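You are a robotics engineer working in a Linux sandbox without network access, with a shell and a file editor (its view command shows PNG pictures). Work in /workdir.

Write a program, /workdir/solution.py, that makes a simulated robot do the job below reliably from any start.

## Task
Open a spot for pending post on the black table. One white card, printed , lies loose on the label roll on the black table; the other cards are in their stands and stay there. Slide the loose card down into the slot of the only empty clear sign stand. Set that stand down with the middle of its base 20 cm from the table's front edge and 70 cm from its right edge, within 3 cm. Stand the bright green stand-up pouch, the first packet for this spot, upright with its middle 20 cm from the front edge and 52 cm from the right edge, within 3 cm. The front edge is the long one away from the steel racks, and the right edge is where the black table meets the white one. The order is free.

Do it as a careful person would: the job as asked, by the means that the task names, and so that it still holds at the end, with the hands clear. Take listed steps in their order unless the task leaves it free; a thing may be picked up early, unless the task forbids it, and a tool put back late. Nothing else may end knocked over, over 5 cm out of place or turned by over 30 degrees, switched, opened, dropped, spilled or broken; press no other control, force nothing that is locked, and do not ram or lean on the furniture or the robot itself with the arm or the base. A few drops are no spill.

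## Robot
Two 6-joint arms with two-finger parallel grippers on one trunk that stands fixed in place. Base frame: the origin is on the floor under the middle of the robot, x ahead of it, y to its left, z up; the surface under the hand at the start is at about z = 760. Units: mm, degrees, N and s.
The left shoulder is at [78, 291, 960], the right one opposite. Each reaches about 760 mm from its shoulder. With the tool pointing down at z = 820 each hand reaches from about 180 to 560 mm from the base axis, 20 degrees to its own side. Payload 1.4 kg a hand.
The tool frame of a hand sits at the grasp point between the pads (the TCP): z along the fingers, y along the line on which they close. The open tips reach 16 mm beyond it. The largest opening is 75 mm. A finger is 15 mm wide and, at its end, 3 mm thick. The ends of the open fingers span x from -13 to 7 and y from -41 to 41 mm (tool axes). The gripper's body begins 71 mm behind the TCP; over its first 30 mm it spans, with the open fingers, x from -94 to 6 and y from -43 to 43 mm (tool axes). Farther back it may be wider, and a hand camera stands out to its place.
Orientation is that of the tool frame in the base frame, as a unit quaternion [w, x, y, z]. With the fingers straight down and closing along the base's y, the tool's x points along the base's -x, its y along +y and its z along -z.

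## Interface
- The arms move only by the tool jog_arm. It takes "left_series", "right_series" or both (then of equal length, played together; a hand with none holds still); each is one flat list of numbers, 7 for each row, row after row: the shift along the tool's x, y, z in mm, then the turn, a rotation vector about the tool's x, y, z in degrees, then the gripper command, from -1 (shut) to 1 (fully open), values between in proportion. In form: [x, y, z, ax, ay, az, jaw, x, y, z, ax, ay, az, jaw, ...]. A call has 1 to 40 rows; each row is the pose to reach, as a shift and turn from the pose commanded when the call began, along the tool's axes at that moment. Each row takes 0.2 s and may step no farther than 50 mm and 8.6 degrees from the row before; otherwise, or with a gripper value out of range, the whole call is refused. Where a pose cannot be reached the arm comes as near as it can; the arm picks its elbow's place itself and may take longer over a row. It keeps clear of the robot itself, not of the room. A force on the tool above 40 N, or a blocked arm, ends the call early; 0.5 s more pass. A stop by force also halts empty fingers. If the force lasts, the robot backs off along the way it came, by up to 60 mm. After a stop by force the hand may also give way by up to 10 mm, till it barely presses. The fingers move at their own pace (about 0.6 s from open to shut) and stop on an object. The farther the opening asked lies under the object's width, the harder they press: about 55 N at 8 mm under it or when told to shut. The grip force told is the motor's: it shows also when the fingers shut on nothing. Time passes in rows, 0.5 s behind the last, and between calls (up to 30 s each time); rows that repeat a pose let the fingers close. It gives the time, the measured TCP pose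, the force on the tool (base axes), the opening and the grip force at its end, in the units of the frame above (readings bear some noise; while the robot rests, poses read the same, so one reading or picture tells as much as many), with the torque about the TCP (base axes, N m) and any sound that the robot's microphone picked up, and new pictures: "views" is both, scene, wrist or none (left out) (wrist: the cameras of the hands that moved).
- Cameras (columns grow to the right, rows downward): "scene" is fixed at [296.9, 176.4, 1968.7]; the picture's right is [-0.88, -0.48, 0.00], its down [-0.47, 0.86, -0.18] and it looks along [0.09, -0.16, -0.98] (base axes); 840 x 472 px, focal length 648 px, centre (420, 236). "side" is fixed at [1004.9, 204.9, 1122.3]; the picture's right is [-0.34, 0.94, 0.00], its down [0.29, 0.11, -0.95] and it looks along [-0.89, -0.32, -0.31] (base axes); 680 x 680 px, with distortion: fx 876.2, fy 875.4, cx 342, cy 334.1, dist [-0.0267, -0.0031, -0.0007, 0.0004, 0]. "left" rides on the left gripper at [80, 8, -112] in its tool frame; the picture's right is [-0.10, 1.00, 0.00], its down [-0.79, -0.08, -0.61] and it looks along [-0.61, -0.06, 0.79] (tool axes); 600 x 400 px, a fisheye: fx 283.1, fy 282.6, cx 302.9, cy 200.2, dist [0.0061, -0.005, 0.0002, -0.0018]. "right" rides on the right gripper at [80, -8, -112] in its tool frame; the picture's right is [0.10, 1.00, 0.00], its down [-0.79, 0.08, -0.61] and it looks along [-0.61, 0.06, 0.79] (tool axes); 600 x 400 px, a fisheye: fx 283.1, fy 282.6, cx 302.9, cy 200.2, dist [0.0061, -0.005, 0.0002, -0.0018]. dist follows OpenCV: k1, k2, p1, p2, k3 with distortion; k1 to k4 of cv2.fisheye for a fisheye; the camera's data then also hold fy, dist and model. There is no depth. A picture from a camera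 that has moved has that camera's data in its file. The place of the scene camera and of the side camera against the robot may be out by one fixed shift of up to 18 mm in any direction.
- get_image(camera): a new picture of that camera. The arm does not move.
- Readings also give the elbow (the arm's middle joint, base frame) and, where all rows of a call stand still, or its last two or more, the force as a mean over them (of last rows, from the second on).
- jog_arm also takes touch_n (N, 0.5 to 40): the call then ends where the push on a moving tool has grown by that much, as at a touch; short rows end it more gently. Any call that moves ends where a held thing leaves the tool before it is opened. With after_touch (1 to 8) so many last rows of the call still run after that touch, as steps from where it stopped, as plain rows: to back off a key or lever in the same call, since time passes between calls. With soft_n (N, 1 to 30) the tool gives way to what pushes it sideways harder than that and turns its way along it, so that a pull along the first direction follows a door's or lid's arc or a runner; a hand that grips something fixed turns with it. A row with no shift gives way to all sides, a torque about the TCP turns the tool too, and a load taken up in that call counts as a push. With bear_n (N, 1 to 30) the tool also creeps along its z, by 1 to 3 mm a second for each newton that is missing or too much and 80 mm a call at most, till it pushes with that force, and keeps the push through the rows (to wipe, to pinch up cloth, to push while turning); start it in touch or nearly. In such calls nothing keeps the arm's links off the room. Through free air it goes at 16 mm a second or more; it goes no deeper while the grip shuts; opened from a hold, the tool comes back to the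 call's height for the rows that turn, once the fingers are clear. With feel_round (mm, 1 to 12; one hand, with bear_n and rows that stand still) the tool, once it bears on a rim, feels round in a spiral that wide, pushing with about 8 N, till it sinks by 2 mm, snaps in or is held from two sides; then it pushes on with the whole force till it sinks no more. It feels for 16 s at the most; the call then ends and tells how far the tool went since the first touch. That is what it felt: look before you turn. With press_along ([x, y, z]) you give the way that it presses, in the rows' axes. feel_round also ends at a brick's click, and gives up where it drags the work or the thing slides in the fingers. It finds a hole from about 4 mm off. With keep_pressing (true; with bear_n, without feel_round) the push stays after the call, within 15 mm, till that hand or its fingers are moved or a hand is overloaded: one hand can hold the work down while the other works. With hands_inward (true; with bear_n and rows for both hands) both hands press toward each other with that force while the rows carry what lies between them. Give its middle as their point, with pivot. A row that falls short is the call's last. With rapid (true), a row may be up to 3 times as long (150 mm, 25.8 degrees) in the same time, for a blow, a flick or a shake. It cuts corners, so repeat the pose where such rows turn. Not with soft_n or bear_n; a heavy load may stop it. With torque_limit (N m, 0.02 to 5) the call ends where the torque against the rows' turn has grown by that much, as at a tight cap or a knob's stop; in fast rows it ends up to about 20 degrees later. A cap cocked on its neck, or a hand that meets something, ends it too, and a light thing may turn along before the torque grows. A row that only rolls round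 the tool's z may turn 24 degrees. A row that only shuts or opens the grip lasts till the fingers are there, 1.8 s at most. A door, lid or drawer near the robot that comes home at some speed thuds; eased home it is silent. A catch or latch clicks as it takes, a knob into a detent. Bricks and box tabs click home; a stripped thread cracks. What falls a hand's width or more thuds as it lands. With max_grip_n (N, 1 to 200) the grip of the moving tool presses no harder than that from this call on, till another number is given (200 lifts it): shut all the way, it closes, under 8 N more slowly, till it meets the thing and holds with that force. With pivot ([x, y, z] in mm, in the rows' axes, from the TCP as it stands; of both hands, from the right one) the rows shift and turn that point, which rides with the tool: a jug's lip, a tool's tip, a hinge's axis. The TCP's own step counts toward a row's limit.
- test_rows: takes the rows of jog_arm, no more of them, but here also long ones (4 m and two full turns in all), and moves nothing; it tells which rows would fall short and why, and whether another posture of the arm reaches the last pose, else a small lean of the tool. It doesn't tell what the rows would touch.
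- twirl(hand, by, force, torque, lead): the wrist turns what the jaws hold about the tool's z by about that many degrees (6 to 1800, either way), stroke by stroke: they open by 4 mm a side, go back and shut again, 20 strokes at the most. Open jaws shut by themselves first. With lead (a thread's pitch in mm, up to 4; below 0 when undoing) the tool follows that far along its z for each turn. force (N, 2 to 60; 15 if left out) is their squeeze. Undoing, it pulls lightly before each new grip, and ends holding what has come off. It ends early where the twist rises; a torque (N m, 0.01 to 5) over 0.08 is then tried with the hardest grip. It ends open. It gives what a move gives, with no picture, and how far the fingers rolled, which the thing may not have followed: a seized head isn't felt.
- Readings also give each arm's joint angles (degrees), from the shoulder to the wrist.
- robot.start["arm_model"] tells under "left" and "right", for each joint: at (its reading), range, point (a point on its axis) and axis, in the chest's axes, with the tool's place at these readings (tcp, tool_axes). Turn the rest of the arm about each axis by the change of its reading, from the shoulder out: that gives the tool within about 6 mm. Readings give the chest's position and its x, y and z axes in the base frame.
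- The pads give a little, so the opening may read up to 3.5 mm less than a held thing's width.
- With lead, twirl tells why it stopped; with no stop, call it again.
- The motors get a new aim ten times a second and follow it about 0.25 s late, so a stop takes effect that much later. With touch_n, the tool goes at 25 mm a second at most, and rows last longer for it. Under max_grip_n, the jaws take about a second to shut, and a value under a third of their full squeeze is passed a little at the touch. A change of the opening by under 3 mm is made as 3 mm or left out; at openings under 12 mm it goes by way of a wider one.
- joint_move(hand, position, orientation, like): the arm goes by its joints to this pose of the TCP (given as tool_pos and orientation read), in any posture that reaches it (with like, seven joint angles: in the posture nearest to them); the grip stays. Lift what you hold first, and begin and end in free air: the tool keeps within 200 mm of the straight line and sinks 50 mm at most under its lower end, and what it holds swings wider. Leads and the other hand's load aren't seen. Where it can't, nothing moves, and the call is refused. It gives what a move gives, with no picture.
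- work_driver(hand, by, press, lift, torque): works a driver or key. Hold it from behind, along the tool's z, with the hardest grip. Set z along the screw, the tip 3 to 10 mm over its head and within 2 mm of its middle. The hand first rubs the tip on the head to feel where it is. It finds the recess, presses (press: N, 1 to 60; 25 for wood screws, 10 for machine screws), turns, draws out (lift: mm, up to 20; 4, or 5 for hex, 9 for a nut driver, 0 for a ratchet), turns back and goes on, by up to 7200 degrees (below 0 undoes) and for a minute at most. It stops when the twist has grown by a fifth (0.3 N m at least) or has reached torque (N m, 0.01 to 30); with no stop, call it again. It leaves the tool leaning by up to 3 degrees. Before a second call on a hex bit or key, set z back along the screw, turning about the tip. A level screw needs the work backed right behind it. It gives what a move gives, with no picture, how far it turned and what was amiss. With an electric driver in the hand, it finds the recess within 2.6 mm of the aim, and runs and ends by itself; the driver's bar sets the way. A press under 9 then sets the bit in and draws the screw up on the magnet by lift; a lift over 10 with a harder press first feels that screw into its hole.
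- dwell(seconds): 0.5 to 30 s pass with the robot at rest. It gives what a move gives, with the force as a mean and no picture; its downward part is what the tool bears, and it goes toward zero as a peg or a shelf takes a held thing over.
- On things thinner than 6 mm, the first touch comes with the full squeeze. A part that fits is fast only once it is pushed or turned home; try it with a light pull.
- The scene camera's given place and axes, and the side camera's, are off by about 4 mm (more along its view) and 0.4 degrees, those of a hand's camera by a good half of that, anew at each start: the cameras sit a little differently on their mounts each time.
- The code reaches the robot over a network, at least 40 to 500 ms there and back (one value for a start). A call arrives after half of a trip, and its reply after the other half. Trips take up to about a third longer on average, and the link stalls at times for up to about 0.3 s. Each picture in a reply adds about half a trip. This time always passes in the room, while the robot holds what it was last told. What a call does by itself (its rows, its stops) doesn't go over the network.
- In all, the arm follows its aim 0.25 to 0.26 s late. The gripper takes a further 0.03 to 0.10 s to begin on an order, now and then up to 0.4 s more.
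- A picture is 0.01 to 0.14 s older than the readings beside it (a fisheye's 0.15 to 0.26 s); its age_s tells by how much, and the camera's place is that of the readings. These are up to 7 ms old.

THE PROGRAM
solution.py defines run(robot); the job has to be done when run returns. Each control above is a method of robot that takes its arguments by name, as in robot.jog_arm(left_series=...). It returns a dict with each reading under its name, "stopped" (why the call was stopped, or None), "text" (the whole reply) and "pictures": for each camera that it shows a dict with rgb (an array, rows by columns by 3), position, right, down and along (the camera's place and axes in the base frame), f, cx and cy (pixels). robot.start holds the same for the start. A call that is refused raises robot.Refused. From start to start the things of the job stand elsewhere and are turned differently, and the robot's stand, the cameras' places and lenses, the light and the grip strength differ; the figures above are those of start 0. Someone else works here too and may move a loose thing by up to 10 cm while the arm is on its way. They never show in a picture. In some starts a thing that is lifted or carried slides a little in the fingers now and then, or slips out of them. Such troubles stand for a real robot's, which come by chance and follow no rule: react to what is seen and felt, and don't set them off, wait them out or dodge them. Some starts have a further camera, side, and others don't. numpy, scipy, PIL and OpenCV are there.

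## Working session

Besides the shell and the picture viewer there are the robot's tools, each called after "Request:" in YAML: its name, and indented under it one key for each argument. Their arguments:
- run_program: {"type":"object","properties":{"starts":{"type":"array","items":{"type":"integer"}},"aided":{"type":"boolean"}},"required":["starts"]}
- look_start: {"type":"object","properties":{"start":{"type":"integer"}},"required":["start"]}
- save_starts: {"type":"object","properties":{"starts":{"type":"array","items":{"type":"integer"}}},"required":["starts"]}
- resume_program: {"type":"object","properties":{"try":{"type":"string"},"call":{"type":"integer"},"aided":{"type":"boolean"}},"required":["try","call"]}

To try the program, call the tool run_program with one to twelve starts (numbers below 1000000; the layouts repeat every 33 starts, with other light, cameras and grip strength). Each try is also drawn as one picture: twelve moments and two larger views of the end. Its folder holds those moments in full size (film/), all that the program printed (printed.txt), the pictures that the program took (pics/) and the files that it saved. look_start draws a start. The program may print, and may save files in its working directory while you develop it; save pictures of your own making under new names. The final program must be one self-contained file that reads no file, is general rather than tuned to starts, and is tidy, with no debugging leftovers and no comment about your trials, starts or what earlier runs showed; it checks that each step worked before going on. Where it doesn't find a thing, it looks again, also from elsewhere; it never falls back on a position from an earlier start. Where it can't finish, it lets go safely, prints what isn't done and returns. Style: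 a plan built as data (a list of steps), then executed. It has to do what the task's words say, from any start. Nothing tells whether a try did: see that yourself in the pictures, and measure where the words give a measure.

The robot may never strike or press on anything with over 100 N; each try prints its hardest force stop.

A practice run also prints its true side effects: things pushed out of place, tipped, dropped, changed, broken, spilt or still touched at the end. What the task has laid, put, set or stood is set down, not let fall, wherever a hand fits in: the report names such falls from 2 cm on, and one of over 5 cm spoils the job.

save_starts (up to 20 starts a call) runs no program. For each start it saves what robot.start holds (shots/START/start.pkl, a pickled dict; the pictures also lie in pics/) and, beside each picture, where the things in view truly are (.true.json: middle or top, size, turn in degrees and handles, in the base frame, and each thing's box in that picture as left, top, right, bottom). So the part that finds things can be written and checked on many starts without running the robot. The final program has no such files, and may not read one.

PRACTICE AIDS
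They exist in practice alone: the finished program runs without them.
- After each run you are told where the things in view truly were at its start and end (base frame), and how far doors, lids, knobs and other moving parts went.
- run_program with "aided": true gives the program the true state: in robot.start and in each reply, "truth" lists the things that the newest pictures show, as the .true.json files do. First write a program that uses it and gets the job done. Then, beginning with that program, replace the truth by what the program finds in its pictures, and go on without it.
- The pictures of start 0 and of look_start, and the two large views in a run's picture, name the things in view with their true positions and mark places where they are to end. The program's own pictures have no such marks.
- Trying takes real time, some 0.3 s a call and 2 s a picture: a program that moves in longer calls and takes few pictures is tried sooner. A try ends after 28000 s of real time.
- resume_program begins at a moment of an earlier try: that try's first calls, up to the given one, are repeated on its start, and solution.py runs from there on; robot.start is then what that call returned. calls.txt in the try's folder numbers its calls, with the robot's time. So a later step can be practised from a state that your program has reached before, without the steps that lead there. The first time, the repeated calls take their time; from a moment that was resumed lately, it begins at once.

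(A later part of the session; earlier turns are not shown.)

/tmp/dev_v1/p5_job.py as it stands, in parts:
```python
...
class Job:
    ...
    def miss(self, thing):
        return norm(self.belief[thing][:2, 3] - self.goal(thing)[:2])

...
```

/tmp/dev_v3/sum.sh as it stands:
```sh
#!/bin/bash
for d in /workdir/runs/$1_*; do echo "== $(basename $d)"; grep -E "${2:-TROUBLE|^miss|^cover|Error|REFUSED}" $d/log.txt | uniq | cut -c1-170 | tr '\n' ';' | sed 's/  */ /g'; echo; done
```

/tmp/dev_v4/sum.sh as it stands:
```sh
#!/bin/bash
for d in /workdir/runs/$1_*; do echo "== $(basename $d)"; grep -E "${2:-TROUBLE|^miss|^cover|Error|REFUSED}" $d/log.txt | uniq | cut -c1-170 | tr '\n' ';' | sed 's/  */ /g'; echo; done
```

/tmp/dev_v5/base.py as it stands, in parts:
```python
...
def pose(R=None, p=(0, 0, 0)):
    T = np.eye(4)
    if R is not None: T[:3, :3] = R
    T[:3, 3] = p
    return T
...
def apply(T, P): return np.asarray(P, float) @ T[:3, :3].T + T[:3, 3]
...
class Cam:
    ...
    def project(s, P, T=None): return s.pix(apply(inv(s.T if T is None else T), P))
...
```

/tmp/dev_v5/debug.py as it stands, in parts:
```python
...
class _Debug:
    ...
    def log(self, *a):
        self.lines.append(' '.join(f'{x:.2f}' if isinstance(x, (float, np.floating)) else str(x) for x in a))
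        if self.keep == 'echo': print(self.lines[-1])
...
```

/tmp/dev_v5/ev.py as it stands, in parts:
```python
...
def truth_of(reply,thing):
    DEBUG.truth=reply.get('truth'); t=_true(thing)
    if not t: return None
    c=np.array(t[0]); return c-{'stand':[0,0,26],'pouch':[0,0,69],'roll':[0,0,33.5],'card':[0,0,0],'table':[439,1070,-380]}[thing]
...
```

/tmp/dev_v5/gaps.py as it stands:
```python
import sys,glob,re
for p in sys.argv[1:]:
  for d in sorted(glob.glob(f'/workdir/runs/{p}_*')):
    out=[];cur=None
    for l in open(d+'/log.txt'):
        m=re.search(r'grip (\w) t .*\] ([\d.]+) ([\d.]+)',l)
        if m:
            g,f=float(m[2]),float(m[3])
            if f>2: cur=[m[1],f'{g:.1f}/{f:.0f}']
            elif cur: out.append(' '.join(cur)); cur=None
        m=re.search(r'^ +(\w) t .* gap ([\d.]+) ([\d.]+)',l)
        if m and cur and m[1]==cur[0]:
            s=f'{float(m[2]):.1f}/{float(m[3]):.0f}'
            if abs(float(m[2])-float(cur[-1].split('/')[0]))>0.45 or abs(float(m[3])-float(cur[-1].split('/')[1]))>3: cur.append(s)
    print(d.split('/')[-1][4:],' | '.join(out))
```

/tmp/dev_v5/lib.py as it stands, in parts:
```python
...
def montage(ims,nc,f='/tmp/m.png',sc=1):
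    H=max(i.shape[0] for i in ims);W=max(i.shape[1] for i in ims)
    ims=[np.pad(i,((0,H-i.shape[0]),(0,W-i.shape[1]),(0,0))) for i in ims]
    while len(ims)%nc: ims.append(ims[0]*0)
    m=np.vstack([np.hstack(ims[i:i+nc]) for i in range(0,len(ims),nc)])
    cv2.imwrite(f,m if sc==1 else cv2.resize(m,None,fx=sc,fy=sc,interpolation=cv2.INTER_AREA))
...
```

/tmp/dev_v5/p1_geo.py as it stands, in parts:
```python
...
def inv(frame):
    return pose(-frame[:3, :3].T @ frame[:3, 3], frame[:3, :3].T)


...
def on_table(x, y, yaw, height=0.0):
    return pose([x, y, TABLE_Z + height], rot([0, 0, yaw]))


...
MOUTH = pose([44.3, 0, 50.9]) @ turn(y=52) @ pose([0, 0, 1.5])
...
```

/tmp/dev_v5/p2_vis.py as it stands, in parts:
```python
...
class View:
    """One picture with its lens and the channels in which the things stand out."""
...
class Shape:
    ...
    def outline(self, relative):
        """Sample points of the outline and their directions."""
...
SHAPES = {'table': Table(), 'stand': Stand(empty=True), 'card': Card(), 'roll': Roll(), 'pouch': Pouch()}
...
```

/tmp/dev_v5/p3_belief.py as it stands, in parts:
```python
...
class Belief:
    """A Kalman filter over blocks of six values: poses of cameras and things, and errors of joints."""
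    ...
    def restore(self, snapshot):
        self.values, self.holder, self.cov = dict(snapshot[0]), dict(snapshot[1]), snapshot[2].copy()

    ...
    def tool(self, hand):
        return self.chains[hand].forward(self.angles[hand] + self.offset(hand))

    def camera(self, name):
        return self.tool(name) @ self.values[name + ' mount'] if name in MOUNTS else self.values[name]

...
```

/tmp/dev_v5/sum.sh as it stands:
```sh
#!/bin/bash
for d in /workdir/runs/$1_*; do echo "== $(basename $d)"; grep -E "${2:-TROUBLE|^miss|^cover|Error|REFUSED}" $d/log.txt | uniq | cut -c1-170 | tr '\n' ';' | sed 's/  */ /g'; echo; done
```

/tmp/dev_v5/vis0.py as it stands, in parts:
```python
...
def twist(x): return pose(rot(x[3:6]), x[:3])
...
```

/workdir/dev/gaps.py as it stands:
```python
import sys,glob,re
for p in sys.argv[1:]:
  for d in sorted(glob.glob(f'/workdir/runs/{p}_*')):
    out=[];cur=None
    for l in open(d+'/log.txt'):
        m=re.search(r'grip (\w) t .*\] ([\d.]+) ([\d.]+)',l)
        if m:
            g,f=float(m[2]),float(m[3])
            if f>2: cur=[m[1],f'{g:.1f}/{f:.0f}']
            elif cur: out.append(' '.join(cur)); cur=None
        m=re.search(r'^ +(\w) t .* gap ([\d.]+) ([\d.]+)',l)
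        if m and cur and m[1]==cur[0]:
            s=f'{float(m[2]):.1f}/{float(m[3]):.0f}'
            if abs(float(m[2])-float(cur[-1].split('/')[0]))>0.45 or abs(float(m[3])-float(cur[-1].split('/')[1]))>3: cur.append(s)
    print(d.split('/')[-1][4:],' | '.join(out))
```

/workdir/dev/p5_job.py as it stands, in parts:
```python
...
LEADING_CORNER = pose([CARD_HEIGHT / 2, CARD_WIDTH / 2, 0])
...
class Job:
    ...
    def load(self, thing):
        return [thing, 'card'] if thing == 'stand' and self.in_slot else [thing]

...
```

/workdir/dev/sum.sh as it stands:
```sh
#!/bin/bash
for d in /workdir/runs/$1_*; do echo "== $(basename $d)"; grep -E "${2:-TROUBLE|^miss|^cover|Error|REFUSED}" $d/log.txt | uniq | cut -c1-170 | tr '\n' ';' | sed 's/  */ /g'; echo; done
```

Request:
run_program:
  starts: [1001,1002,1003,1004,1005,1006,1007,1008,1009,1010,1011,1012]
  aided: true

```text
start 1001: the program ran to its end; ended at 153 s after 92 calls; force stops 0; side effects: none; picture: runs/016_start1001/film.png
truly, at the start (base frame, mm): status card middle [510.0, -170.0, 828.0], turned 90.0 degrees; pending sign stand slot top [515.0, -27.0, 767.0], turned 90.0 degrees; pending sign stand middle [433.0, -27.0, 786.0], turned 90.0 degrees; black table middle [729.0, 480.0, 380.0], turned -90.0 degrees; green stand-up pouch middle [367.0, -227.0, 830.0], turned -90.0 degrees; label roll middle [500.0, -170.0, 793.0], turned -90.0 degrees; small kraft pending parcel middle [605.0, -490.0, 795.0], turned -88.0 degrees
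truly, at the end (base frame, mm): status card middle [554.0, 107.0, 793.0], turned 90.0 degrees; pending sign stand slot top [576.0, 106.0, 767.0], turned 90.0 degrees; pending sign stand middle [493.0, 106.0, 786.0], turned 90.0 degrees; black table middle [729.0, 480.0, 380.0], turned -90.0 degrees; green stand-up pouch middle [482.0, -77.0, 828.0]; small kraft pending parcel middle [605.0, -490.0, 795.0], turned -88.0 degrees; label roll middle [500.0, -170.0, 793.0], turned -90.0 degrees
Done.

start 1002: the program ran to its end; ended at 144 s after 96 calls; force stops 0; side effects: none; picture: runs/016_start1002/film.png
truly, at the start (base frame, mm): status card middle [460.0, -120.0, 828.0], turned 90.0 degrees; pending sign stand slot top [423.0, 51.0, 767.0], turned 90.0 degrees; pending sign stand middle [341.0, 51.0, 786.0], turned 90.0 degrees; black table middle [679.0, 530.0, 380.0], turned -90.0 degrees; green stand-up pouch middle [279.0, -195.0, 830.0], turned -90.0 degrees; small kraft pending parcel middle [555.0, -440.0, 795.0], turned -88.0 degrees; label roll middle [450.0, -120.0, 793.0], turned -90.0 degrees; dented exception parcel middle [592.0, -615.0, 791.0], turned -95.0 degrees
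truly, at the end (base frame, mm): status card middle [502.0, 157.0, 793.0], turned 90.0 degrees; pending sign stand slot top [523.0, 158.0, 767.0], turned 90.0 degrees; pending sign stand middle [441.0, 157.0, 786.0], turned 90.0 degrees; black table middle [679.0, 530.0, 380.0], turned -90.0 degrees; green stand-up pouch middle [431.0, -24.0, 828.0]; small kraft pending parcel middle [555.0, -440.0, 795.0], turned -88.0 degrees
Done.

start 1003: the program ran to its end; ended at 178 s after 97 calls; force stops 0; side effects: none; picture: runs/016_start1003/film.png
truly, at the start (base frame, mm): status card middle [460.0, -70.0, 828.0], turned 90.0 degrees; pending sign stand slot top [423.0, 109.0, 767.0], turned 90.0 degrees; pending sign stand middle [341.0, 109.0, 786.0], turned 90.0 degrees; black table middle [679.0, 580.0, 380.0], turned -90.0 degrees; green stand-up pouch middle [310.0, -169.0, 830.0], turned -90.0 degrees; label roll middle [450.0, -70.0, 793.0], turned -90.0 degrees; small kraft pending parcel middle [555.0, -390.0, 795.0], turned -88.0 degrees; dented exception parcel middle [592.0, -565.0, 791.0], turned -95.0 degrees; plain parcel middle [592.0, -698.0, 789.0], turned -87.0 degrees
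truly, at the end (base frame, mm): status card middle [506.0, 209.0, 793.0], turned 89.0 degrees; pending sign stand slot top [528.0, 208.0, 767.0], turned 89.0 degrees; pending sign stand middle [445.0, 208.0, 786.0], turned 89.0 degrees; black table middle [679.0, 580.0, 380.0], turned -90.0 degrees; green stand-up pouch middle [430.0, 33.0, 828.0]; small kraft pending parcel middle [555.0, -390.0, 795.0], turned -88.0 degrees
Done.

start 1004: the program ran to its end; ended at 202 s after 116 calls; force stops 0; side effects: none; picture: runs/016_start1004/film.png
truly, at the start (base frame, mm): status card middle [510.0, -170.0, 828.0], turned 90.0 degrees; pending sign stand slot top [460.0, -15.0, 767.0], turned 90.0 degrees; pending sign stand middle [378.0, -15.0, 786.0], turned 90.0 degrees; black table middle [729.0, 480.0, 380.0], turned -90.0 degrees; green stand-up pouch middle [335.0, -231.0, 830.0], turned -90.0 degrees; label roll middle [500.0, -170.0, 793.0], turned -90.0 degrees; small kraft pending parcel middle [605.0, -490.0, 795.0], turned -88.0 degrees
truly, at the end (base frame, mm): status card middle [555.0, 109.0, 793.0], turned 90.0 degrees; pending sign stand slot top [576.0, 108.0, 767.0], turned 90.0 degrees; pending sign stand middle [494.0, 108.0, 786.0], turned 90.0 degrees; black table middle [729.0, 480.0, 380.0], turned -90.0 degrees; green stand-up pouch middle [481.0, -76.0, 828.0]
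Done.

start 1005: the program ran to its end; ended at 133 s after 94 calls; force stops 0; side effects: none; picture: runs/016_start1005/film.png
truly, at the start (base frame, mm): status card middle [560.0, -120.0, 828.0], turned 90.0 degrees; pending sign stand slot top [542.0, 28.0, 767.0], turned 90.0 degrees; pending sign stand middle [460.0, 28.0, 786.0], turned 90.0 degrees; black table middle [779.0, 530.0, 380.0], turned -90.0 degrees; green stand-up pouch middle [415.0, -149.0, 830.0], turned -90.0 degrees; label roll middle [550.0, -120.0, 793.0], turned -90.0 degrees
truly, at the end (base frame, mm): status card middle [601.0, 155.0, 793.0], turned 90.0 degrees; pending sign stand slot top [622.0, 156.0, 767.0], turned 90.0 degrees; pending sign stand middle [540.0, 156.0, 786.0], turned 90.0 degrees; black table middle [779.0, 530.0, 380.0], turned -90.0 degrees; green stand-up pouch middle [534.0, -19.0, 828.0]
Done.

start 1006: the program ran to its end; ended at 217 s after 125 calls; force stops 0; side effects: none; picture: runs/016_start1006/film.png
truly, at the start (base frame, mm): status card middle [510.0, -170.0, 828.0], turned 90.0 degrees; pending sign stand slot top [475.0, -4.0, 767.0], turned 90.0 degrees; pending sign stand middle [393.0, -4.0, 786.0], turned 90.0 degrees; black table middle [729.0, 480.0, 380.0], turned -90.0 degrees; green stand-up pouch middle [368.0, -236.0, 830.0], turned -90.0 degrees; label roll middle [500.0, -170.0, 793.0], turned -90.0 degrees; small kraft pending parcel middle [605.0, -490.0, 795.0], turned -88.0 degrees
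truly, at the end (base frame, mm): status card middle [551.0, 107.0, 793.0], turned 90.0 degrees; pending sign stand slot top [572.0, 107.0, 767.0], turned 90.0 degrees; pending sign stand middle [490.0, 106.0, 786.0], turned 90.0 degrees; black table middle [729.0, 480.0, 380.0], turned -90.0 degrees; green stand-up pouch middle [482.0, -73.0, 828.0]; label roll middle [500.0, -170.0, 793.0], turned -90.0 degrees
Done.

start 1007: the program ran to its end; ended at 142 s after 98 calls; force stops 0; side effects: none; picture: runs/016_start1007/film.png
truly, at the start (base frame, mm): status card middle [560.0, -70.0, 828.0], turned 90.0 degrees; pending sign stand slot top [607.0, 90.0, 767.0], turned 90.0 degrees; pending sign stand middle [525.0, 90.0, 786.0], turned 90.0 degrees; black table middle [779.0, 580.0, 380.0], turned -90.0 degrees; green stand-up pouch middle [449.0, -127.0, 830.0], turned -90.0 degrees; label roll middle [550.0, -70.0, 793.0], turned -90.0 degrees; small kraft pending parcel middle [655.0, -390.0, 795.0], turned -88.0 degrees
truly, at the end (base frame, mm): status card middle [604.0, 209.0, 793.0], turned 89.0 degrees; pending sign stand slot top [626.0, 209.0, 767.0], turned 89.0 degrees; pending sign stand middle [543.0, 210.0, 786.0], turned 89.0 degrees; black table middle [779.0, 580.0, 380.0], turned -90.0 degrees; green stand-up pouch middle [536.0, 30.0, 828.0]
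Done.

start 1008: the program ran to its end; ended at 141 s after 95 calls; force stops 0; side effects: none; picture: runs/016_start1008/film.png
truly, at the start (base frame, mm): status card middle [460.0, -70.0, 828.0], turned 90.0 degrees; pending sign stand slot top [414.0, 76.0, 767.0], turned 90.0 degrees; pending sign stand middle [332.0, 76.0, 786.0], turned 90.0 degrees; black table middle [679.0, 580.0, 380.0], turned -90.0 degrees; green stand-up pouch middle [327.0, -110.0, 830.0], turned -90.0 degrees; label roll middle [450.0, -70.0, 793.0], turned -90.0 degrees; small kraft pending parcel middle [555.0, -390.0, 795.0], turned -88.0 degrees; dented exception parcel middle [592.0, -565.0, 791.0], turned -95.0 degrees; plain parcel middle [592.0, -698.0, 789.0], turned -87.0 degrees
truly, at the end (base frame, mm): status card middle [498.0, 212.0, 793.0], turned 90.0 degrees; pending sign stand slot top [519.0, 211.0, 767.0], turned 90.0 degrees; pending sign stand middle [437.0, 211.0, 786.0], turned 90.0 degrees; black table middle [679.0, 580.0, 380.0], turned -90.0 degrees; green stand-up pouch middle [438.0, 23.0, 828.0]; small kraft pending parcel middle [555.0, -390.0, 795.0], turned -88.0 degrees
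Done.

start 1009: the program ran to its end; ended at 146 s after 91 calls; force stops 0; side effects: none; picture: runs/016_start1009/film.png
truly, at the start (base frame, mm): status card middle [510.0, -170.0, 828.0], turned 90.0 degrees; pending sign stand slot top [519.0, -6.0, 767.0], turned 90.0 degrees; pending sign stand middle [437.0, -6.0, 786.0], turned 90.0 degrees; black table middle [729.0, 480.0, 380.0], turned -90.0 degrees; green stand-up pouch middle [402.0, -159.0, 830.0], turned -90.0 degrees; label roll middle [500.0, -170.0, 793.0], turned -90.0 degrees; small kraft pending parcel middle [605.0, -490.0, 795.0], turned -88.0 degrees
truly, at the end (base frame, mm): status card middle [558.0, 107.0, 793.0], turned 88.0 degrees; pending sign stand slot top [579.0, 106.0, 767.0], turned 88.0 degrees; pending sign stand middle [497.0, 108.0, 786.0], turned 88.0 degrees; black table middle [729.0, 480.0, 380.0], turned -90.0 degrees; green stand-up pouch middle [484.0, -74.0, 828.0]
Done.

start 1010: the program ran to its end; ended at 187 s after 97 calls; force stops 0; side effects: none; picture: runs/016_start1010/film.png
truly, at the start (base frame, mm): status card middle [510.0, -120.0, 828.0], turned 90.0 degrees; pending sign stand slot top [502.0, 30.0, 767.0], turned 90.0 degrees; pending sign stand middle [420.0, 30.0, 786.0], turned 90.0 degrees; black table middle [729.0, 530.0, 380.0], turned -90.0 degrees; green stand-up pouch middle [423.0, -207.0, 830.0], turned -90.0 degrees; label roll middle [500.0, -120.0, 793.0], turned -90.0 degrees
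truly, at the end (base frame, mm): status card middle [550.0, 159.0, 793.0], turned 90.0 degrees; pending sign stand slot top [572.0, 159.0, 767.0], turned 90.0 degrees; pending sign stand middle [489.0, 159.0, 786.0], turned 90.0 degrees; black table middle [729.0, 530.0, 380.0], turned -90.0 degrees; green stand-up pouch middle [485.0, -26.0, 828.0]
Trouble: the right arm stopped: it fell short of its path
Done.

start 1011: the program ran to its end; ended at 156 s after 115 calls; force stops 0; side effects: none; picture: runs/016_start1011/film.png
truly, at the start (base frame, mm): status card middle [460.0, -120.0, 828.0], turned 90.0 degrees; pending sign stand slot top [422.0, 45.0, 767.0], turned 90.0 degrees; pending sign stand middle [340.0, 45.0, 786.0], turned 90.0 degrees; black table middle [679.0, 530.0, 380.0], turned -90.0 degrees; green stand-up pouch middle [293.0, -134.0, 830.0], turned -90.0 degrees; label roll middle [450.0, -120.0, 793.0], turned -90.0 degrees; small kraft pending parcel middle [555.0, -440.0, 795.0], turned -88.0 degrees; dented exception parcel middle [592.0, -615.0, 791.0], turned -95.0 degrees
truly, at the end (base frame, mm): status card middle [504.0, 161.0, 793.0], turned 90.0 degrees; pending sign stand slot top [526.0, 160.0, 767.0], turned 90.0 degrees; pending sign stand middle [443.0, 160.0, 786.0], turned 90.0 degrees; black table middle [679.0, 530.0, 380.0], turned -90.0 degrees; green stand-up pouch middle [437.0, -24.0, 828.0]; small kraft pending parcel middle [555.0, -440.0, 795.0], turned -88.0 degrees
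Done.

start 1012: the program ran to its end; ended at 140 s after 96 calls; force stops 0; side effects: none; picture: runs/016_start1012/film.png
truly, at the start (base frame, mm): status card middle [560.0, -170.0, 828.0], turned 90.0 degrees; pending sign stand slot top [550.0, 5.0, 767.0], turned 90.0 degrees; pending sign stand middle [468.0, 5.0, 786.0], turned 90.0 degrees; black table middle [779.0, 480.0, 380.0], turned -90.0 degrees; green stand-up pouch middle [466.0, -265.0, 830.0], turned -90.0 degrees; label roll middle [550.0, -170.0, 793.0], turned -90.0 degrees; small kraft pending parcel middle [655.0, -490.0, 795.0], turned -88.0 degrees
truly, at the end (base frame, mm): status card middle [597.0, 108.0, 793.0], turned 90.0 degrees; pending sign stand slot top [618.0, 107.0, 767.0], turned 90.0 degrees; pending sign stand middle [536.0, 107.0, 786.0], turned 90.0 degrees; black table middle [779.0, 480.0, 380.0], turned -90.0 degrees; green stand-up pouch middle [540.0, -77.0, 828.0]
Done.
```

```bash
cd /workdir/dev; ./sum.sh 016 "TROUBLE|Error|REFUSED" | grep -B1 TROUBLE; python3 gaps.py 016
```

```text
== 016_start1010
TROUBLE the right arm stopped: it fell short of its path @ bring_card take_card locate views_around look_out travel follow;
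start1001 l 2.3/53 | r 11.7/9 | l 0.2/50
start1002 l 2.4/52 | r 11.9/8 | l 0.2/48
start1003 l 2.4/54 | r 12.0/8 | l 0.4/51
start1004 l 2.3/59 | r 13.3/8 | l 0.0/56 | r 12.2/8
start1005 l 2.4/59 | r 10.3/10 | l 0.1/55
start1006 l 2.4/59 | r 11.2/11 | l 0.1/56 | l 3.4/59
start1007 l 2.3/51 | r 9.8/8 | l 0.4/48
start1008 l 2.5/56 | r 11.8/8 9.3/11 | l 0.0/53
start1009 l 2.4/51 | r 12.0/8 | l 0.3/47
start1010 l 2.4/54 | r 11.2/8 | l 0.2/51
start1011 l 2.6/59 | r 13.4/8 12.5/8 | l 0.0/55 | r 12.2/7 10.2/10
start1012 l 2.5/60 | r 10.4/9 | l 0.2/57
```

```bash
cd /workdir/dev; for r in 1004 1011; do echo == $r; grep -n "STEP\|^miss\|see [a-z]* pouch" ../runs/016_start$r/log.txt | uniq -f1 | sed 's/  */ /g; s/, None//g' | sed -n '12,30p' | cut -c1-110; done; echo == 1006;  grep -n "STEP\|^miss\|see [a-z]* stand\|^rel" ../runs/016_start1006/log.txt | sed 's/  */ /g; s/, None//g' | awk '/STEP bring/{p=1} p' | grep -v "see left" | head -36 | cut -c1-110;  n=$(grep -n "fell short" ../runs/016_start1010/log.txt | tail -1 | cut -d: -f1); sed -n "$((n-14)),$((n+6))p" ../runs/016_start1010/log.txt | sed 's/  */ /g' | grep -v "^see\|^\[" | cut -c1-330
```

```text
== 1004
69:miss stand [ 3.07 -0.53]
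71:STEP stand the pouch on its spot
72:miss pouch [-152.98 -161.8 ]
79:see right pouch 0.95 n2.9 [ 335.9 -235.4 760. ] 2.09 ([335.0, -231.0, 830.0], -90.0, 0)
82:see right pouch 0.96 n1.3 [ 337.6 -235.7 760. ] 2.41 ([335.0, -231.0, 830.0], -90.0, 0)
88:see right pouch 0.98 n1.3 [ 334.4 -236.4 779.6] 3.89 ([331.0, -233.0, 846.0])
103:see right pouch 0.96 n0.9 [483.9 -68.3 783.1] 1.10 ([476.0, -61.0, 846.0])
106:see left pouch 0.98 n2.9 [478.8 -63.9 772.5] 0.85 ([476.0, -60.0, 846.0])
112:see right pouch 1.00 n1.8 [482.6 -65.2 760. ] 2.55 ([477.0, -61.0, 828.0])
116:see scene pouch 1.00 n3.2 [474.9 -56.9 760. ] 2.07 ([477.0, -61.0, 828.0])
120:miss pouch [-10.63 5.93]
122:STEP bring the card to the stand
125:see scene pouch 1.00 n1.6 [473.4 -55.4 760. ] 1.89 ([477.0, -61.0, 828.0])
149:STEP slide the card into the slot
203:STEP get the card all the way down
204:STEP get the hands clear
209:see scene pouch 1.00 n1.0 [476.8 -50.6 760. ] 2.18 ([477.0, -61.0, 828.0])
211:STEP set the stand down on its spot
212:miss stand [3.15 2.22]
== 1011
71:see scene pouch 1.00 n0.8 [ 289.9 -131.8 760. ] 0.31 ([293.0, -134.0, 830.0], -90.0, 0)
75:miss stand [-0.59 -1.06]
77:STEP stand the pouch on its spot
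78:miss pouch [-146.63 -116.22]
82:see scene pouch 1.00 n0.7 [ 289.9 -131.8 760. ] 0.17 ([293.0, -134.0, 830.0], -90.0, 0)
86:see right pouch 1.00 n1.1 [ 303.1 -138.9 760. ] 1.72 ([293.0, -134.0, 830.0], -90.0, 0)
89:see right pouch 1.00 n0.7 [ 303.4 -138.3 760. ] 1.73 ([293.0, -134.0, 830.0], -90.0, 0)
95:see right pouch 0.98 n0.6 [ 298.8 -141.7 780.6] 2.34 ([289.0, -141.0, 847.0])
109:see right pouch 1.00 n0.4 [436.8 -15.9 786. ] 0.18 ([424.0, -12.0, 848.0])
112:see left pouch 0.92 n3.3 [428.4 -11.9 775.7] -0.27 ([424.0, -12.0, 848.0])
118:see right pouch 0.96 n1.9 [429.7 -13.5 760. ] 1.22 ([423.0, -12.0, 828.0])
122:see scene pouch 1.00 n2.2 [424.1 -8.1 760. ] 0.59 ([423.0, -12.0, 828.0])
126:miss pouch [-14.86 4.56]
128:STEP bring the card to the stand
131:see scene pouch 1.00 n1.1 [422.9 -7.2 760. ] 0.32 ([423.0, -12.0, 828.0])
157:STEP slide the card into the slot
204:STEP get the card all the way down
205:STEP get the hands clear
210:see scene pouch 1.00 n0.7 [424.6 -4.6 760. ] 0.53 ([423.0, -12.0, 828.0])
== 1006
134:STEP bring the card to the stand
158:see right stand 0.98 n2.0 [495.8 104.7 760. ] -0.64 ([488.0, 107.0, 786.0], 89.0, 0)
160:rel [-23.98 33.32 13.37 -2.94 -0.63 -11.29] tip [-22.98 45.84 -0.05 -0.33 -0.04 -10.37]
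161:STEP slide the card into the slot
166:see right stand 1.00 n0.5 [495.3 104.8 760. ] -0.72 ([488.0, 107.0, 786.0], 89.0, 0)
168:rel [ -7.15 33.32 6.52 -2.91 -0.04 -11.92] tip [-22.82 45.72 -0.04 -0.35 -0.06 -10.4 ]
173:see right stand 1.00 n0.3 [495.1 104.8 760. ] -0.64 ([488.0, 107.0, 786.0], 90.0, 0)
175:rel [ 8.55 34.72 2.97 -3. -0.73 -12.26] tip [-22.84 45.66 -0.03 -0.35 -0.08 -10.31]
180:see right stand 1.00 n0.6 [493. 105.4 760. ] -0.07 ([486.0, 108.0, 786.0], 90.0, 0)
182:rel [ 9.32 42.86 2.75 -1.51 -0.39 -12.59] tip [-22.97 45.56 -0.05 -0.36 -0.1 -10.31]
187:see right stand 1.00 n0.6 [492.7 106.3 760. ] 0.40 ([486.0, 109.0, 786.0], 91.0, 0)
189:rel [ 9.54 42.76 2.86 -1.68 -0.52 -12.61] tip [-23.01 45.64 -0.07 -0.38 -0.14 -10.27]
194:see right stand 1.00 n0.6 [491.3 107.5 760. ] 1.12 ([484.0, 110.0, 786.0], 91.0, 0)
196:rel [ 10.67 42.43 2.83 -1.26 -0.64 -12.49] tip [-22.92 45.71 -0.07 -0.39 -0.14 -10.25]
201:see right stand 1.00 n0.6 [485.4 112.7 760. ] 1.23 ([478.0, 115.0, 786.0], 91.0, 0)
203:rel [26.56 42.21 2.48 0.25 0.05 0.19] tip [-22.29 44.93 0.01 -0.37 -0.1 -10.17]
208:see right stand 1.00 n0.7 [480.9 114.3 760. ] 1.53 ([474.0, 117.0, 786.0], 92.0, 0)
210:rel [27.08 44.69 2.56 0.3 0.23 0.07] tip [-22.24 45.07 0.01 -0.36 -0.09 -10.27]
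216:see right stand 1.00 n0.7 [479.2 115.7 760. ] 1.90 ([472.0, 118.0, 786.0], 92.0, 0)
218:rel [50.46 44.47 2.5 0.3 0.04 -0.27] tip [-21.96 44.85 0. -0.37 -0.1 -10.26]
225:see right stand 1.00 n0.3 [479.1 115.8 760. ] 1.97 ([472.0, 118.0, 786.0], 92.0, 0)
227:rel [57.16 44.05 1.4 0.08 -0. 0.01] tip [ 278.82 -99.49 -907.33 -37.02 -103.82 -107.38]
229:STEP get the card all the way down
230:STEP get the hands clear
234:see scene stand 1.00 n0.6 [478.7 116. 760. ] 2.02 ([472.0, 118.0, 786.0], 92.0, 0)
237:STEP set the stand down on its spot
238:miss stand [-18.02 10.78]
261:see right stand 1.00 n0.9 [493.9 106.8 782.1] 0.21 ([488.0, 108.0, 808.0], 90.0, 1)
269:see scene stand 1.00 n0.7 [497. 104.9 760. ] 0.39 ([490.0, 106.0, 786.0], 90.0, 0)
272:miss stand [-0.04 -0.79]
273:miss stand [-0.04 -0.79]
274:STEP stand the pouch on its spot
275:miss pouch [-9.97 -2.02]
276:miss pouch [-9.97 -2.02]
277:STEP get the hands clear
 r t 98.90 n 9 at [464.2 -20.9 933.3] err [ 4.2 1. -1.7] dq [ -0.41 5.97 -10.42 7.79 -0.59 0.2 ] F [2.9, 1.0, -0.9] gap 58.30 0.10 
 r t 105.00 n 22 at [ 231.1 -433.5 1052.2] err [ 6.2 6.5 22.3] dq [ 3.97 2.34 -7.02 5.46 2.89 3.73] F [4.3, -1.3, 2.5] gap 16.50 0.00 
miss pouch [-5.86 -5.45]
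miss pouch [-5.86 -5.45]
STEP bring the card to the stand
 r t 107.40 n 1 at [ 232.5 -433.9 1054.6] err [ 7.5 6.1 24.6] dq [ 4.11 2.25 -7.52 5.5 2.88 3.49] F [-2.3, 0.3, -2.3] gap 16.50 0.00 
TROUBLE the right arm stopped: it fell short of its path @ bring_card take_card locate views_around look_out travel follow
 r t 109.80 n 1 at [ 224.3 -439.1 1030. ] err [-0.7 0.9 -0. ] dq [-0.08 -0.61 0.48 -0.26 -0.24 -0.3 ] F [4.1, -3.0, 4.1] gap 16.50 0.10 
```

```bash
cd /workdir/dev; sed -n "162,212p" ../runs/016_start1006/log.txt | sed 's/  */ /g' | grep " l t" | cut -c1-150;  n=$(grep -n "fell short" ../runs/016_start1010/log.txt | tail -1 | cut -d: -f1); sed -n "$((n-40)),$((n-12))p" ../runs/016_start1010/log.txt | sed 's/  */ /g' | grep -v "^see\|^\[" | cut -c1-150; python3 - <<'EOF'
import pickle
st,calls=pickle.load(open('/workdir/runs/016_start1010/rec.pkl','rb'))
for i,(n,k,r) in enumerate(calls):
    if n=='jog_arm' and 85<r['t']<106: print(i+1,r['t'],r['right_joint angles'],[l for l in r['text'].split('\n') if not l.startswith(('left_','right_','chest','t:'))])
EOF
```

```text
 l t 140.80 n 8 at [497.7 156.3 875.2] err [-1.3 -1.3 -0.3] dq [ 0.23 0. -0.28 0.72 0.08 0.14] F [-0.4, -0.3, 2.7] gap 0.10 55.30 
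 l t 145.00 n 10 at [504.2 158.3 860.7] err [2.5 0.6 2.6] dq [-0.22 -0.07 -0.27 -0.13 -0.15 -0.08] F [3.6, 0.2, -0.7] gap 0.10 55.30 
 l t 148.40 n 5 at [502. 167.4 860.4] err [ 0.1 -1.9 1.7] dq [ 0.19 -0.17 -0.06 -0. -0.08 0.1 ] F [-0.7, -1.3, -0.6] gap 0.10 55.80 
 l t 151.10 n 2 at [501.9 168.5 860.9] err [ 2.9 -1.4 2.1] dq [ 0. 0.17 -0.42 -0.3 -0.12 0.09] F [4.4, -0.9, 0.0] gap 0.10 56.10 
 l t 153.60 n 1 at [500.2 169.7 859.4] err [ 1.9 -1.2 0.4] dq [ 0.17 0.26 -0.15 -0.51 0.24 -0.04] F [4.6, -0.8, -2.0] gap 0.10 55.20 
 l t 158.50 n 13 at [503.7 157.9 848. ] err [-2.7 0.7 -2.4] dq [ 0.14 -0.04 0.6 -0.24 0.2 -0.05] F [-5.3, 2.5, 1.5] gap 0.10 54.90 
 l t 161.40 n 3 at [499.4 162.2 848.8] err [-1.3 0.9 -1. ] dq [-0.04 -0.05 0.19 0.14 -0.02 -0.03] F [4.1, -2.4, -1.3] gap 0.10 55.50 
 l t 165.70 n 10 at [511.8 164.3 829.5] err [-0.6 1. -0.2] dq [-0.13 -0.12 0.21 -0.04 -0.13 -0.08] F [-3.1, 1.0, 1.7] gap 0.10 55.30 
 grip r t 71.40 [ 424.8 -204.7 853.7] 11.20 7.80 
 r t 73.40 n 5 at [ 418. -206.7 870.7] err [-6.8 -1.9 -9. ] dq [ 0. 0.9 0.67 0.43 0.03 -0.01] F [2.8, 0.6, -6.2] gap 11.20 8.60 
route 11.97 [[429.0, -205.0, 3.0], [389.0, -205.0, 3.0], [389.0, -19.0, -0.0], [497.0, -19.0, -0.0]]
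 r t 77.40 n 3 at [ 393.5 -204.9 874. ] err [-5.3 -0.6 -6. ] dq [ 0.1 0.49 0.65 0.18 -0. 0.29] F [-1.6, -1.8, -2.9] gap 11.20 8.50 
 r t 79.00 n 3 at [ 382.2 -176.3 877.3] err [-3.3 -0.8 -2.6] dq [-0.12 0.15 0.34 0.27 -0.39 0.08] F [-4.3, -2.9, -3.2] gap 11.20 8.20 
 r t 80.60 n 3 at [ 384.7 -132.8 878.3] err [-0.8 -0.2 -1.7] dq [ 0.12 0.32 -0.09 0.22 0.23 0.13] F [-4.9, -4.0, -2.8] gap 11.20 8.90 
 r t 82.30 n 3 at [385. -89.4 878.7] err [-0.5 0.1 -1.2] dq [-0.03 -0.01 0.31 -0.34 -0.22 -0.21] F [-3.2, -3.2, -2.7] gap 11.20 8.70 
 r t 84.00 n 3 at [385. -46.2 879.7] err [-0.5 0.3 -0.3] dq [ 0.09 -0.01 0.09 -0.04 0.05 0.07] F [-6.9, -6.6, -3.5] gap 11.20 9.00 
 r t 85.60 n 3 at [398.2 -16.5 880.3] err [-0.9 1.3 0.3] dq [ 0.16 -0.01 -0.04 -0.01 -0.17 -0.26] F [-4.8, -3.6, -3.7] gap 11.20 8.40 
 r t 87.20 n 3 at [439.5 -18.4 880.2] err [-0.3 -0.6 0.2] dq [-0.01 -0.21 0.31 -0.12 0.17 0.37] F [-8.3, -5.4, -5.2] gap 11.20 8.50 
 r t 88.70 n 3 at [480.9 -18.7 880.8] err [ 0.5 -0.9 0.8] dq [-0.14 -0.08 -0.05 0.1 -0.08 -0.03] F [-4.7, -3.4, -2.5] gap 11.20 8.20 
 r t 90.00 n 1 at [493.5 -18.4 879.3] err [-0.5 -0.7 -0.7] dq [-0.04 -0.06 0.23 -0.04 -0.02 0.01] F [-9.7, -6.5, -4.4] gap 11.20 8.50 
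 r t 93.70 n 5 at [491. -20.2 853.3] err [-1.4 -1.9 0.1] dq [-0.05 -0.19 0.27 0.28 0.11 -0.13] F [10.5, 7.4, -0.7] gap 11.20 8.30 
 grip r t 96.10 [487. -22.4 851.2] 58.30 0.10 
 r t 98.90 n 9 at [464.2 -20.9 933.3] err [ 4.2 1. -1.7] dq [ -0.41 5.97 -10.42 7.79 -0.59 0.2 ] F [2.9, 1.0, -0.9] gap 58.30 0.10 
48 85.6 [41.3, 33.0, 0.0, 86.0, 46.3, 103.0, 37.2] ["right joints allow a turn about the tool's z of: [80.0, -160.0]"]
49 87.2 [37.8, 40.0, 0.0, 74.6, 50.0, 102.4, 34.6] ["right joints allow a turn about the tool's z of: [80.0, -160.0]"]
50 88.7 [34.8, 49.0, 0.0, 59.0, 56.2, 101.3, 31.4] ["right joints allow a turn about the tool's z of: [80.0, -150.0]"]
51 90.0 [34.0, 52.7, 0.0, 52.7, 58.8, 101.1, 30.6] ["right joints allow a turn about the tool's z of: [90.0, -150.0]"]
54 93.7 [34.5, 49.6, 0.0, 63.2, 49.1, 101.5, 29.8] ["right joints allow a turn about the tool's z of: [90.0, -150.0]"]
55 96.1 [34.5, 49.8, 0.0, 63.3, 50.1, 101.5, 29.8] ["right hand out of reach, approached as far as the arm can: row 1 (row 1: the arm can't take that pose from this posture; short by 0.0 mm and 3.0 degrees)", "right joints allow a turn about the tool's z of: [90.0, -150.0]"]
56 98.9 [36.0, 46.4, 0.0, 50.3, 68.6, 101.4, 31.9] ["right joints allow a turn about the tool's z of: [80.0, -150.0]"]
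58 105.0 [-33.2, -7.3, 0.0, 95.0, 87.3, 88.9, -33.8] ["right joints allow a turn about the tool's z of: [100.0, -20.0]"]
```

```bash
cd /workdir/dev; cat > rel.py <<'EOF'
# rel.py RUN... : believed vs true leading corner in the slot, and the stand's true travel
from lib import *
import re,glob
for p in sys.argv[1:]:
  for d in sorted(glob.glob(f'../runs/{p}*')):
    out=[];S0=None
    for l in open(d+'/log.txt'):
        m=re.search(r'see right (stand|card).*\(\[(.*)\], (.*), (.*)\)',l)
        if m:
            v=(np.array(eval(m[2])),eval(m[3]),eval(m[4]))
            if m[1]=='stand': S=v
            else: C=v
        if l.startswith('rel'):
            r=np.array(l[5:l.index(']')].split(),float); S0=S[0] if S0 is None else S0
            M=on_table(*S[0][:2],S[1]-90)@MOUTH; bel=twist(r)@inv(LEADING_CORNER)
            e=apply(inv(M),C[0])-bel[:3,3]
            out.append((r[:3],e,(S[0]-S0)[:2]))
    if not out: continue
    print(d[8:].replace('start',''),'bias',np.mean([o[1] for o in out],0).round(1),' '.join(f'({r[0]:.0f},{r[1]:.1f},{r[2]:.1f}|{s[0]:.0f},{s[1]:.0f})' for r,e,s in out[2:]))
EOF
python3 rel.py 016 014 | sed 's/  */ /g'
```

```text
016_1001 bias [0.3 0.1 0.2] (8,35.2,1.3|0,0) (9,44.1,1.3|-1,1) (23,43.5,0.7|0,2) (49,45.9,1.6|0,2) (58,45.4,0.9|0,2)
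016_1002 bias [ 0.4 -0.6 0.6] (9,35.4,0.5|0,0) (9,43.0,0.7|-1,1) (10,45.9,0.2|-2,2) (22,45.5,-0.2|-2,2) (51,47.0,0.3|-2,2) (58,44.2,0.7|-2,2)
016_1003 bias [0.2 0.2 0.9] (9,34.0,-0.3|0,0) (9,45.5,-0.2|-1,0) (22,44.0,0.4|1,2) (50,46.4,0.6|1,1) (58,45.4,0.9|1,1)
016_1004 bias [-0.8 0.5 0.6] (8,34.4,1.3|0,0) (8,45.1,0.3|0,0) (23,43.3,1.1|1,2) (25,43.4,0.6|1,2) (49,45.7,0.4|0,2) (58,45.3,1.1|0,2)
016_1005 bias [0.1 0.4 0. ] (9,34.4,0.8|0,0) (8,43.8,1.0|-1,0) (9,44.8,0.8|-2,0) (23,44.1,0.4|-2,2) (50,45.8,0.6|-1,2) (58,44.0,0.7|-1,2)
016_1006 bias [ 1.5 1.8 -1.6] (9,34.7,3.0|0,0) (9,42.9,2.8|-2,1) (10,42.8,2.9|-2,2) (11,42.4,2.8|-4,3) (27,42.2,2.5|-10,8) (27,44.7,2.6|-14,10) (50,44.5,2.5|-16,11) (57,44.0,1.4|-16,11)
016_1007 bias [0.7 0.6 0.1] (9,33.9,0.9|0,0) (8,44.9,1.6|-1,1) (22,44.4,1.2|0,3) (50,46.0,0.8|0,2) (58,44.3,0.8|0,2)
016_1008 bias [ 0.7 1. -0.3] (8,34.7,1.3|0,0) (10,43.7,1.3|-2,1) (8,43.9,2.1|-1,2) (24,43.7,1.1|-2,5) (50,45.6,1.1|-2,6) (57,44.5,1.2|-2,6)
016_1009 bias [-0.1 -0.2 0.1] (9,36.4,0.4|0,0) (9,44.9,1.1|-1,0) (22,44.0,0.2|0,1) (50,45.6,0.1|-1,1) (57,45.7,1.0|-1,1)
016_1010 bias [0.7 0.3 0.3] (9,34.6,0.8|0,0) (9,44.7,0.7|-1,0) (23,43.4,0.7|-1,2) (50,45.9,0.9|-2,2) (57,45.0,1.2|-2,2)
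016_1011 bias [-0.6 0.3 0.7] (7,33.5,0.1|0,0) (8,45.4,1.2|0,0) (22,44.2,1.0|2,2) (49,45.5,1.1|2,1) (57,44.6,1.3|2,1)
016_1012 bias [0.4 0.3 0.6] (10,36.0,-0.0|-1,0) (11,44.8,0.1|-3,0) (24,44.5,-0.1|-5,2) (51,46.0,-0.0|-5,2) (57,44.8,0.8|-5,2)
014_101 bias [0.5 0.4 0.7] (9,35.3,2.2|0,0) (8,45.4,0.3|0,0) (23,44.2,1.4|2,1) (49,44.1,0.5|4,1) (57,44.8,0.8|4,1)
014_202 bias [-0.1 -0.3 0.8] (10,35.2,0.1|0,0) (8,44.4,1.1|0,0) (22,43.9,-0.3|0,1) (50,45.9,0.3|1,0) (58,44.4,0.8|1,0)
014_303 bias [0.1 0.4 0.7] (10,35.0,0.1|-1,0) (9,45.0,0.1|-2,0) (21,43.8,-0.2|0,1) (50,44.6,1.0|2,1) (58,44.3,0.6|2,1)
014_31 bias [0.5 0.5 0.6] (-5,36.5,3.5|0,0) (8,34.0,1.0|0,0) (9,44.9,0.4|0,0) (22,43.9,1.2|3,1) (50,46.0,1.5|3,1) (58,45.5,0.9|3,1)
014_32 bias [ 0.7 1.1 -0.4] (10,34.4,1.6|-1,0) (9,43.9,1.8|-3,0) (23,45.0,1.4|-4,3) (51,45.0,1.5|-4,3) (57,45.1,1.3|-4,3)
014_33 bias [0.2 0.8 0.1] (-5,35.3,6.7|0,0) (9,33.5,0.8|0,0) (10,44.3,1.5|-2,0) (24,43.8,0.6|-2,3) (51,44.8,0.9|-3,3) (57,44.7,1.0|-3,3)
014_37 bias [0. 0.3 0.3] (9,34.8,2.6|0,0) (8,41.5,0.2|-1,0) (8,45.1,1.0|0,2) (22,44.4,0.6|1,3) (49,45.8,0.8|3,2) (57,45.7,0.8|3,2)
014_40 bias [ 0.2 0.7 -0. ] (9,34.8,1.0|0,0) (9,43.9,0.9|-1,0) (24,43.3,0.9|-2,2) (24,44.2,1.4|-2,2) (49,44.7,0.8|-2,3) (58,44.9,0.9|-2,3)
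014_404 bias [ 0.5 -0.2 0.5] (9,35.2,0.6|0,0) (8,45.1,0.3|-1,0) (23,44.0,1.1|1,2) (51,45.3,0.8|1,2) (57,44.4,0.8|1,2)
014_606 bias [0.9 0.7 0.1] (9,35.3,1.1|0,0) (10,44.4,1.2|0,1) (22,45.4,1.0|0,2) (50,45.4,1.4|0,2) (58,44.5,1.2|0,2)
014_707 bias [0.3 0.2 0.3] (8,35.0,0.8|0,0) (9,43.9,0.9|-2,0) (23,43.2,1.6|-1,2) (24,45.1,0.9|-1,2) (50,44.7,1.1|0,2) (57,44.8,1.4|0,2)
```

```bash
cd /workdir/dev; cat > miss.py <<'EOF'
# miss.py NNN... : believed vs true miss after the first placing
import sys,re,glob,numpy as np
np.set_printoptions(precision=1,suppress=True)
R={'stand':[],'pouch':[]}
for p in sys.argv[1:]:
  for d in sorted(glob.glob(f'../runs/{p}*')):
    T={};got=set()
    for l in open(d+'/log.txt'):
        m=re.search(r'see \w+ (stand|pouch|table).*\(\[(.*)\],',l)
        if m: T[m[1]]=np.array(eval(m[2]))[:2]
        m=re.match(r'miss (\w+) \[(.*)\]',l)
        if m and m[1] not in got:
            b=np.array(m[2].split(),float); t=T[m[1]]-(T['table']-[439,1070]+[200,700 if m[1]=='stand' else 520])
            if np.hypot(*b)<30 and np.hypot(*t)<40: got.add(m[1]); R[m[1]].append([*b,*t,*(b-t)])
for k,v in R.items(): v=np.array(v); print(k,len(v),'mean',v.mean(0),'sd',v.std(0),'max',np.abs(v).max(0))
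EOF
python3 miss.py 013 014 015 016;  python3 miss.py 016
```

```text
stand 38 mean [ 0.4 -1.1  1.6 -4.5 -1.2  3.4] sd [1.8 0.9 2.1 1.7 0.7 1.5] max [6.1 3.2 8.  8.  3.2 7.2]
pouch 38 mean [-7.3 -1.  -8.8 -3.2  1.5  2.2] sd [5.1 4.7 6.3 6.5 1.8 3.2] max [21.3 19.6 28.  23.   6.7 11.5]
stand 12 mean [ 0.8 -1.2  2.2 -3.8 -1.4  2.6] sd [2.4 1.  2.5 1.5 0.6 1.3] max [6.1 2.8 8.  6.  2.2 4. ]
pouch 12 mean [-6.6 -0.6 -7.3 -1.4  0.7  0.8] sd [4.  3.2 4.5 5.4 1.2 2.7] max [14.9  5.9 17.   9.   2.8  5.3]
```

```bash
cd /workdir/dev; cat lib.py | head -40; cat > t19.py <<'EOF'
# pouch model drawn at its true place into hand pictures, using the arm offsets known at the end of the run
from lib import *
from ev import truth_of
ims=[]
for run in sys.argv[1:]:
    st,calls=pickle.load(open(f'../runs/{run}/rec.pkl','rb')); S=pickle.load(open(f'../runs/{run}/snaps.pkl','rb')); B=Belief(st)
    last=max(i for i in S if S[i][0][1].get('card')); B.restore(S[last][0]); B.angles=S[last][1]
    T=truth_of(calls[last-1][2],'stand'); shift=B['stand'][:3,3]-T
    held=min(i for i in S if S[i][0][1].get('pouch')); pre=max(i for i in S if i<held); oth=max(i for i in S if S[i][0][1].get('pouch') and i<last)
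    for i in (pre,oth):
        B.angles,B.gaps=S[i][1],S[i][2]; cam=calls[i-1][1]['camera']; v=View(cam,calls[i-1][2]['pictures'][cam],B.gaps[cam])
        P=pose(truth_of(calls[i-1][2],'pouch')+shift-[0,0,1]); rel=inv(B.camera(cam))@P
        im=(255*(v.rgb[:,:,::-1]/255.)**.7).astype(np.uint8); px=v.project(apply(rel,SHAPES['pouch'].outline(rel)[0])); c=px.mean(0)
        im=cv2.resize(im,None,fx=2,fy=2)
        for p in px: cv2.circle(im,tuple((2*p+.5).round().astype(int)),1,(0,0,255),-1)
        ims.append(cv2.getRectSubPix(im,(400,400),tuple(2*c)))
        B2=Belief(st); B2.restore(S[i][0]); B2.angles=S[i][1]
        print(run,i,cam,'tool then - tool by final offsets',(B2.tool('right')-B.tool('right'))[:3,3].round(1),'shift',shift.round(1), (B2['stand']-B['stand'])[:2,3])
montage(ims,4)
EOF
rm -f /tmp/m.png; python3 t19.py 016_start1011 016_start1004
```

```text
import os
os.environ["OMP_NUM_THREADS"]=os.environ["OPENBLAS_NUM_THREADS"]="1"
_here=os.path.dirname(os.path.abspath(__file__))
for _f in ('p1_geo','debug','p2_vis','p3_belief','p4_arm','p5_job'):
    if os.path.exists(f'{_here}/{_f}.py'): exec(compile(open(f'{_here}/{_f}.py').read(),_f+'.py','exec'))
import pickle,json,glob,sys,time
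def montage(ims,nc,f='/tmp/m.png',sc=1):
    H=max(i.shape[0] for i in ims);W=max(i.shape[1] for i in ims)
    ims=[np.pad(i,((0,H-i.shape[0]),(0,W-i.shape[1]),(0,0))) for i in ims]
    while len(ims)%nc: ims.append(ims[0]*0)
    m=np.vstack([np.hstack(ims[i:i+nc]) for i in range(0,len(ims),nc)])
    cv2.imwrite(f,m if sc==1 else cv2.resize(m,None,fx=sc,fy=sc,interpolation=cv2.INTER_AREA))
def label(im,t):
    im=np.ascontiguousarray(im); cv2.putText(im,str(t),(5,18),0,.6,(0,255,255),2); return im
def truth0(s):
    T={}
    for f in glob.glob(f'{_here}/../shots/{s%33}/pics/*.true.json'):
        for t in json.load(open(f))['things']:
            if t.get('tilt')==0: T[t['name']]=np.array(t['centre'])
    return {'table':T['black table'][:2]-[439,1070],'stand':T['pending sign stand'][:2],'card':T['label roll'][:2]+[10,0],'pouch':T['green stand-up pouch'][:2],'roll':T['label roll'][:2]}
class Replay:
    class Refused(Exception): pass
    def __init__(s,run,stop=None): s.start,s.calls=pickle.load(open(f'{_here}/../runs/{run}/rec.pkl','rb'))[:2]; s.i=0; s.stop=stop or len(s.calls)
    def __getattr__(s,name):
        def call(**kw):
            if s.i>=s.stop: raise KeyboardInterrupt
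            n,k,r=s.calls[s.i]; s.i+=1
            assert n==name and k.get('camera')==kw.get('camera'),(s.i,n,name)
            if isinstance(r,str): raise s.Refused(r)
            return r
        return call
def rectify(view,camera,frame,xs,ys):
    g=corners(xs,ys,[0]).reshape(len(xs),len(ys),3); px=view.project(apply(inv(camera)@frame,g)).astype(np.float32)
    return (255*(cv2.remap(view.rgb[:,:,::-1].copy(),px,None,cv2.INTER_CUBIC)/255.)**.7).astype(np.uint8)
016_start1011 38 right tool then - tool by final offsets [ 4.2 -8.6  5.6] shift [-2.4  8.9 -0. ] [-5.94 -5.5 ]
016_start1011 53 left tool then - tool by final offsets [  9.1 -14.    7.9] shift [-2.4  8.9 -0. ] [-5.99 -5.51]
016_start1004 37 right tool then - tool by final offsets [  4.  -11.8   5.4] shift [-5.3 13.6 -0. ] [-5.08 -8.88]
016_start1004 53 left tool then - tool by final offsets [ 11.6 -19.1   8.8] shift [-5.3 13.6 -0. ] [-5.14 -8.77]
```

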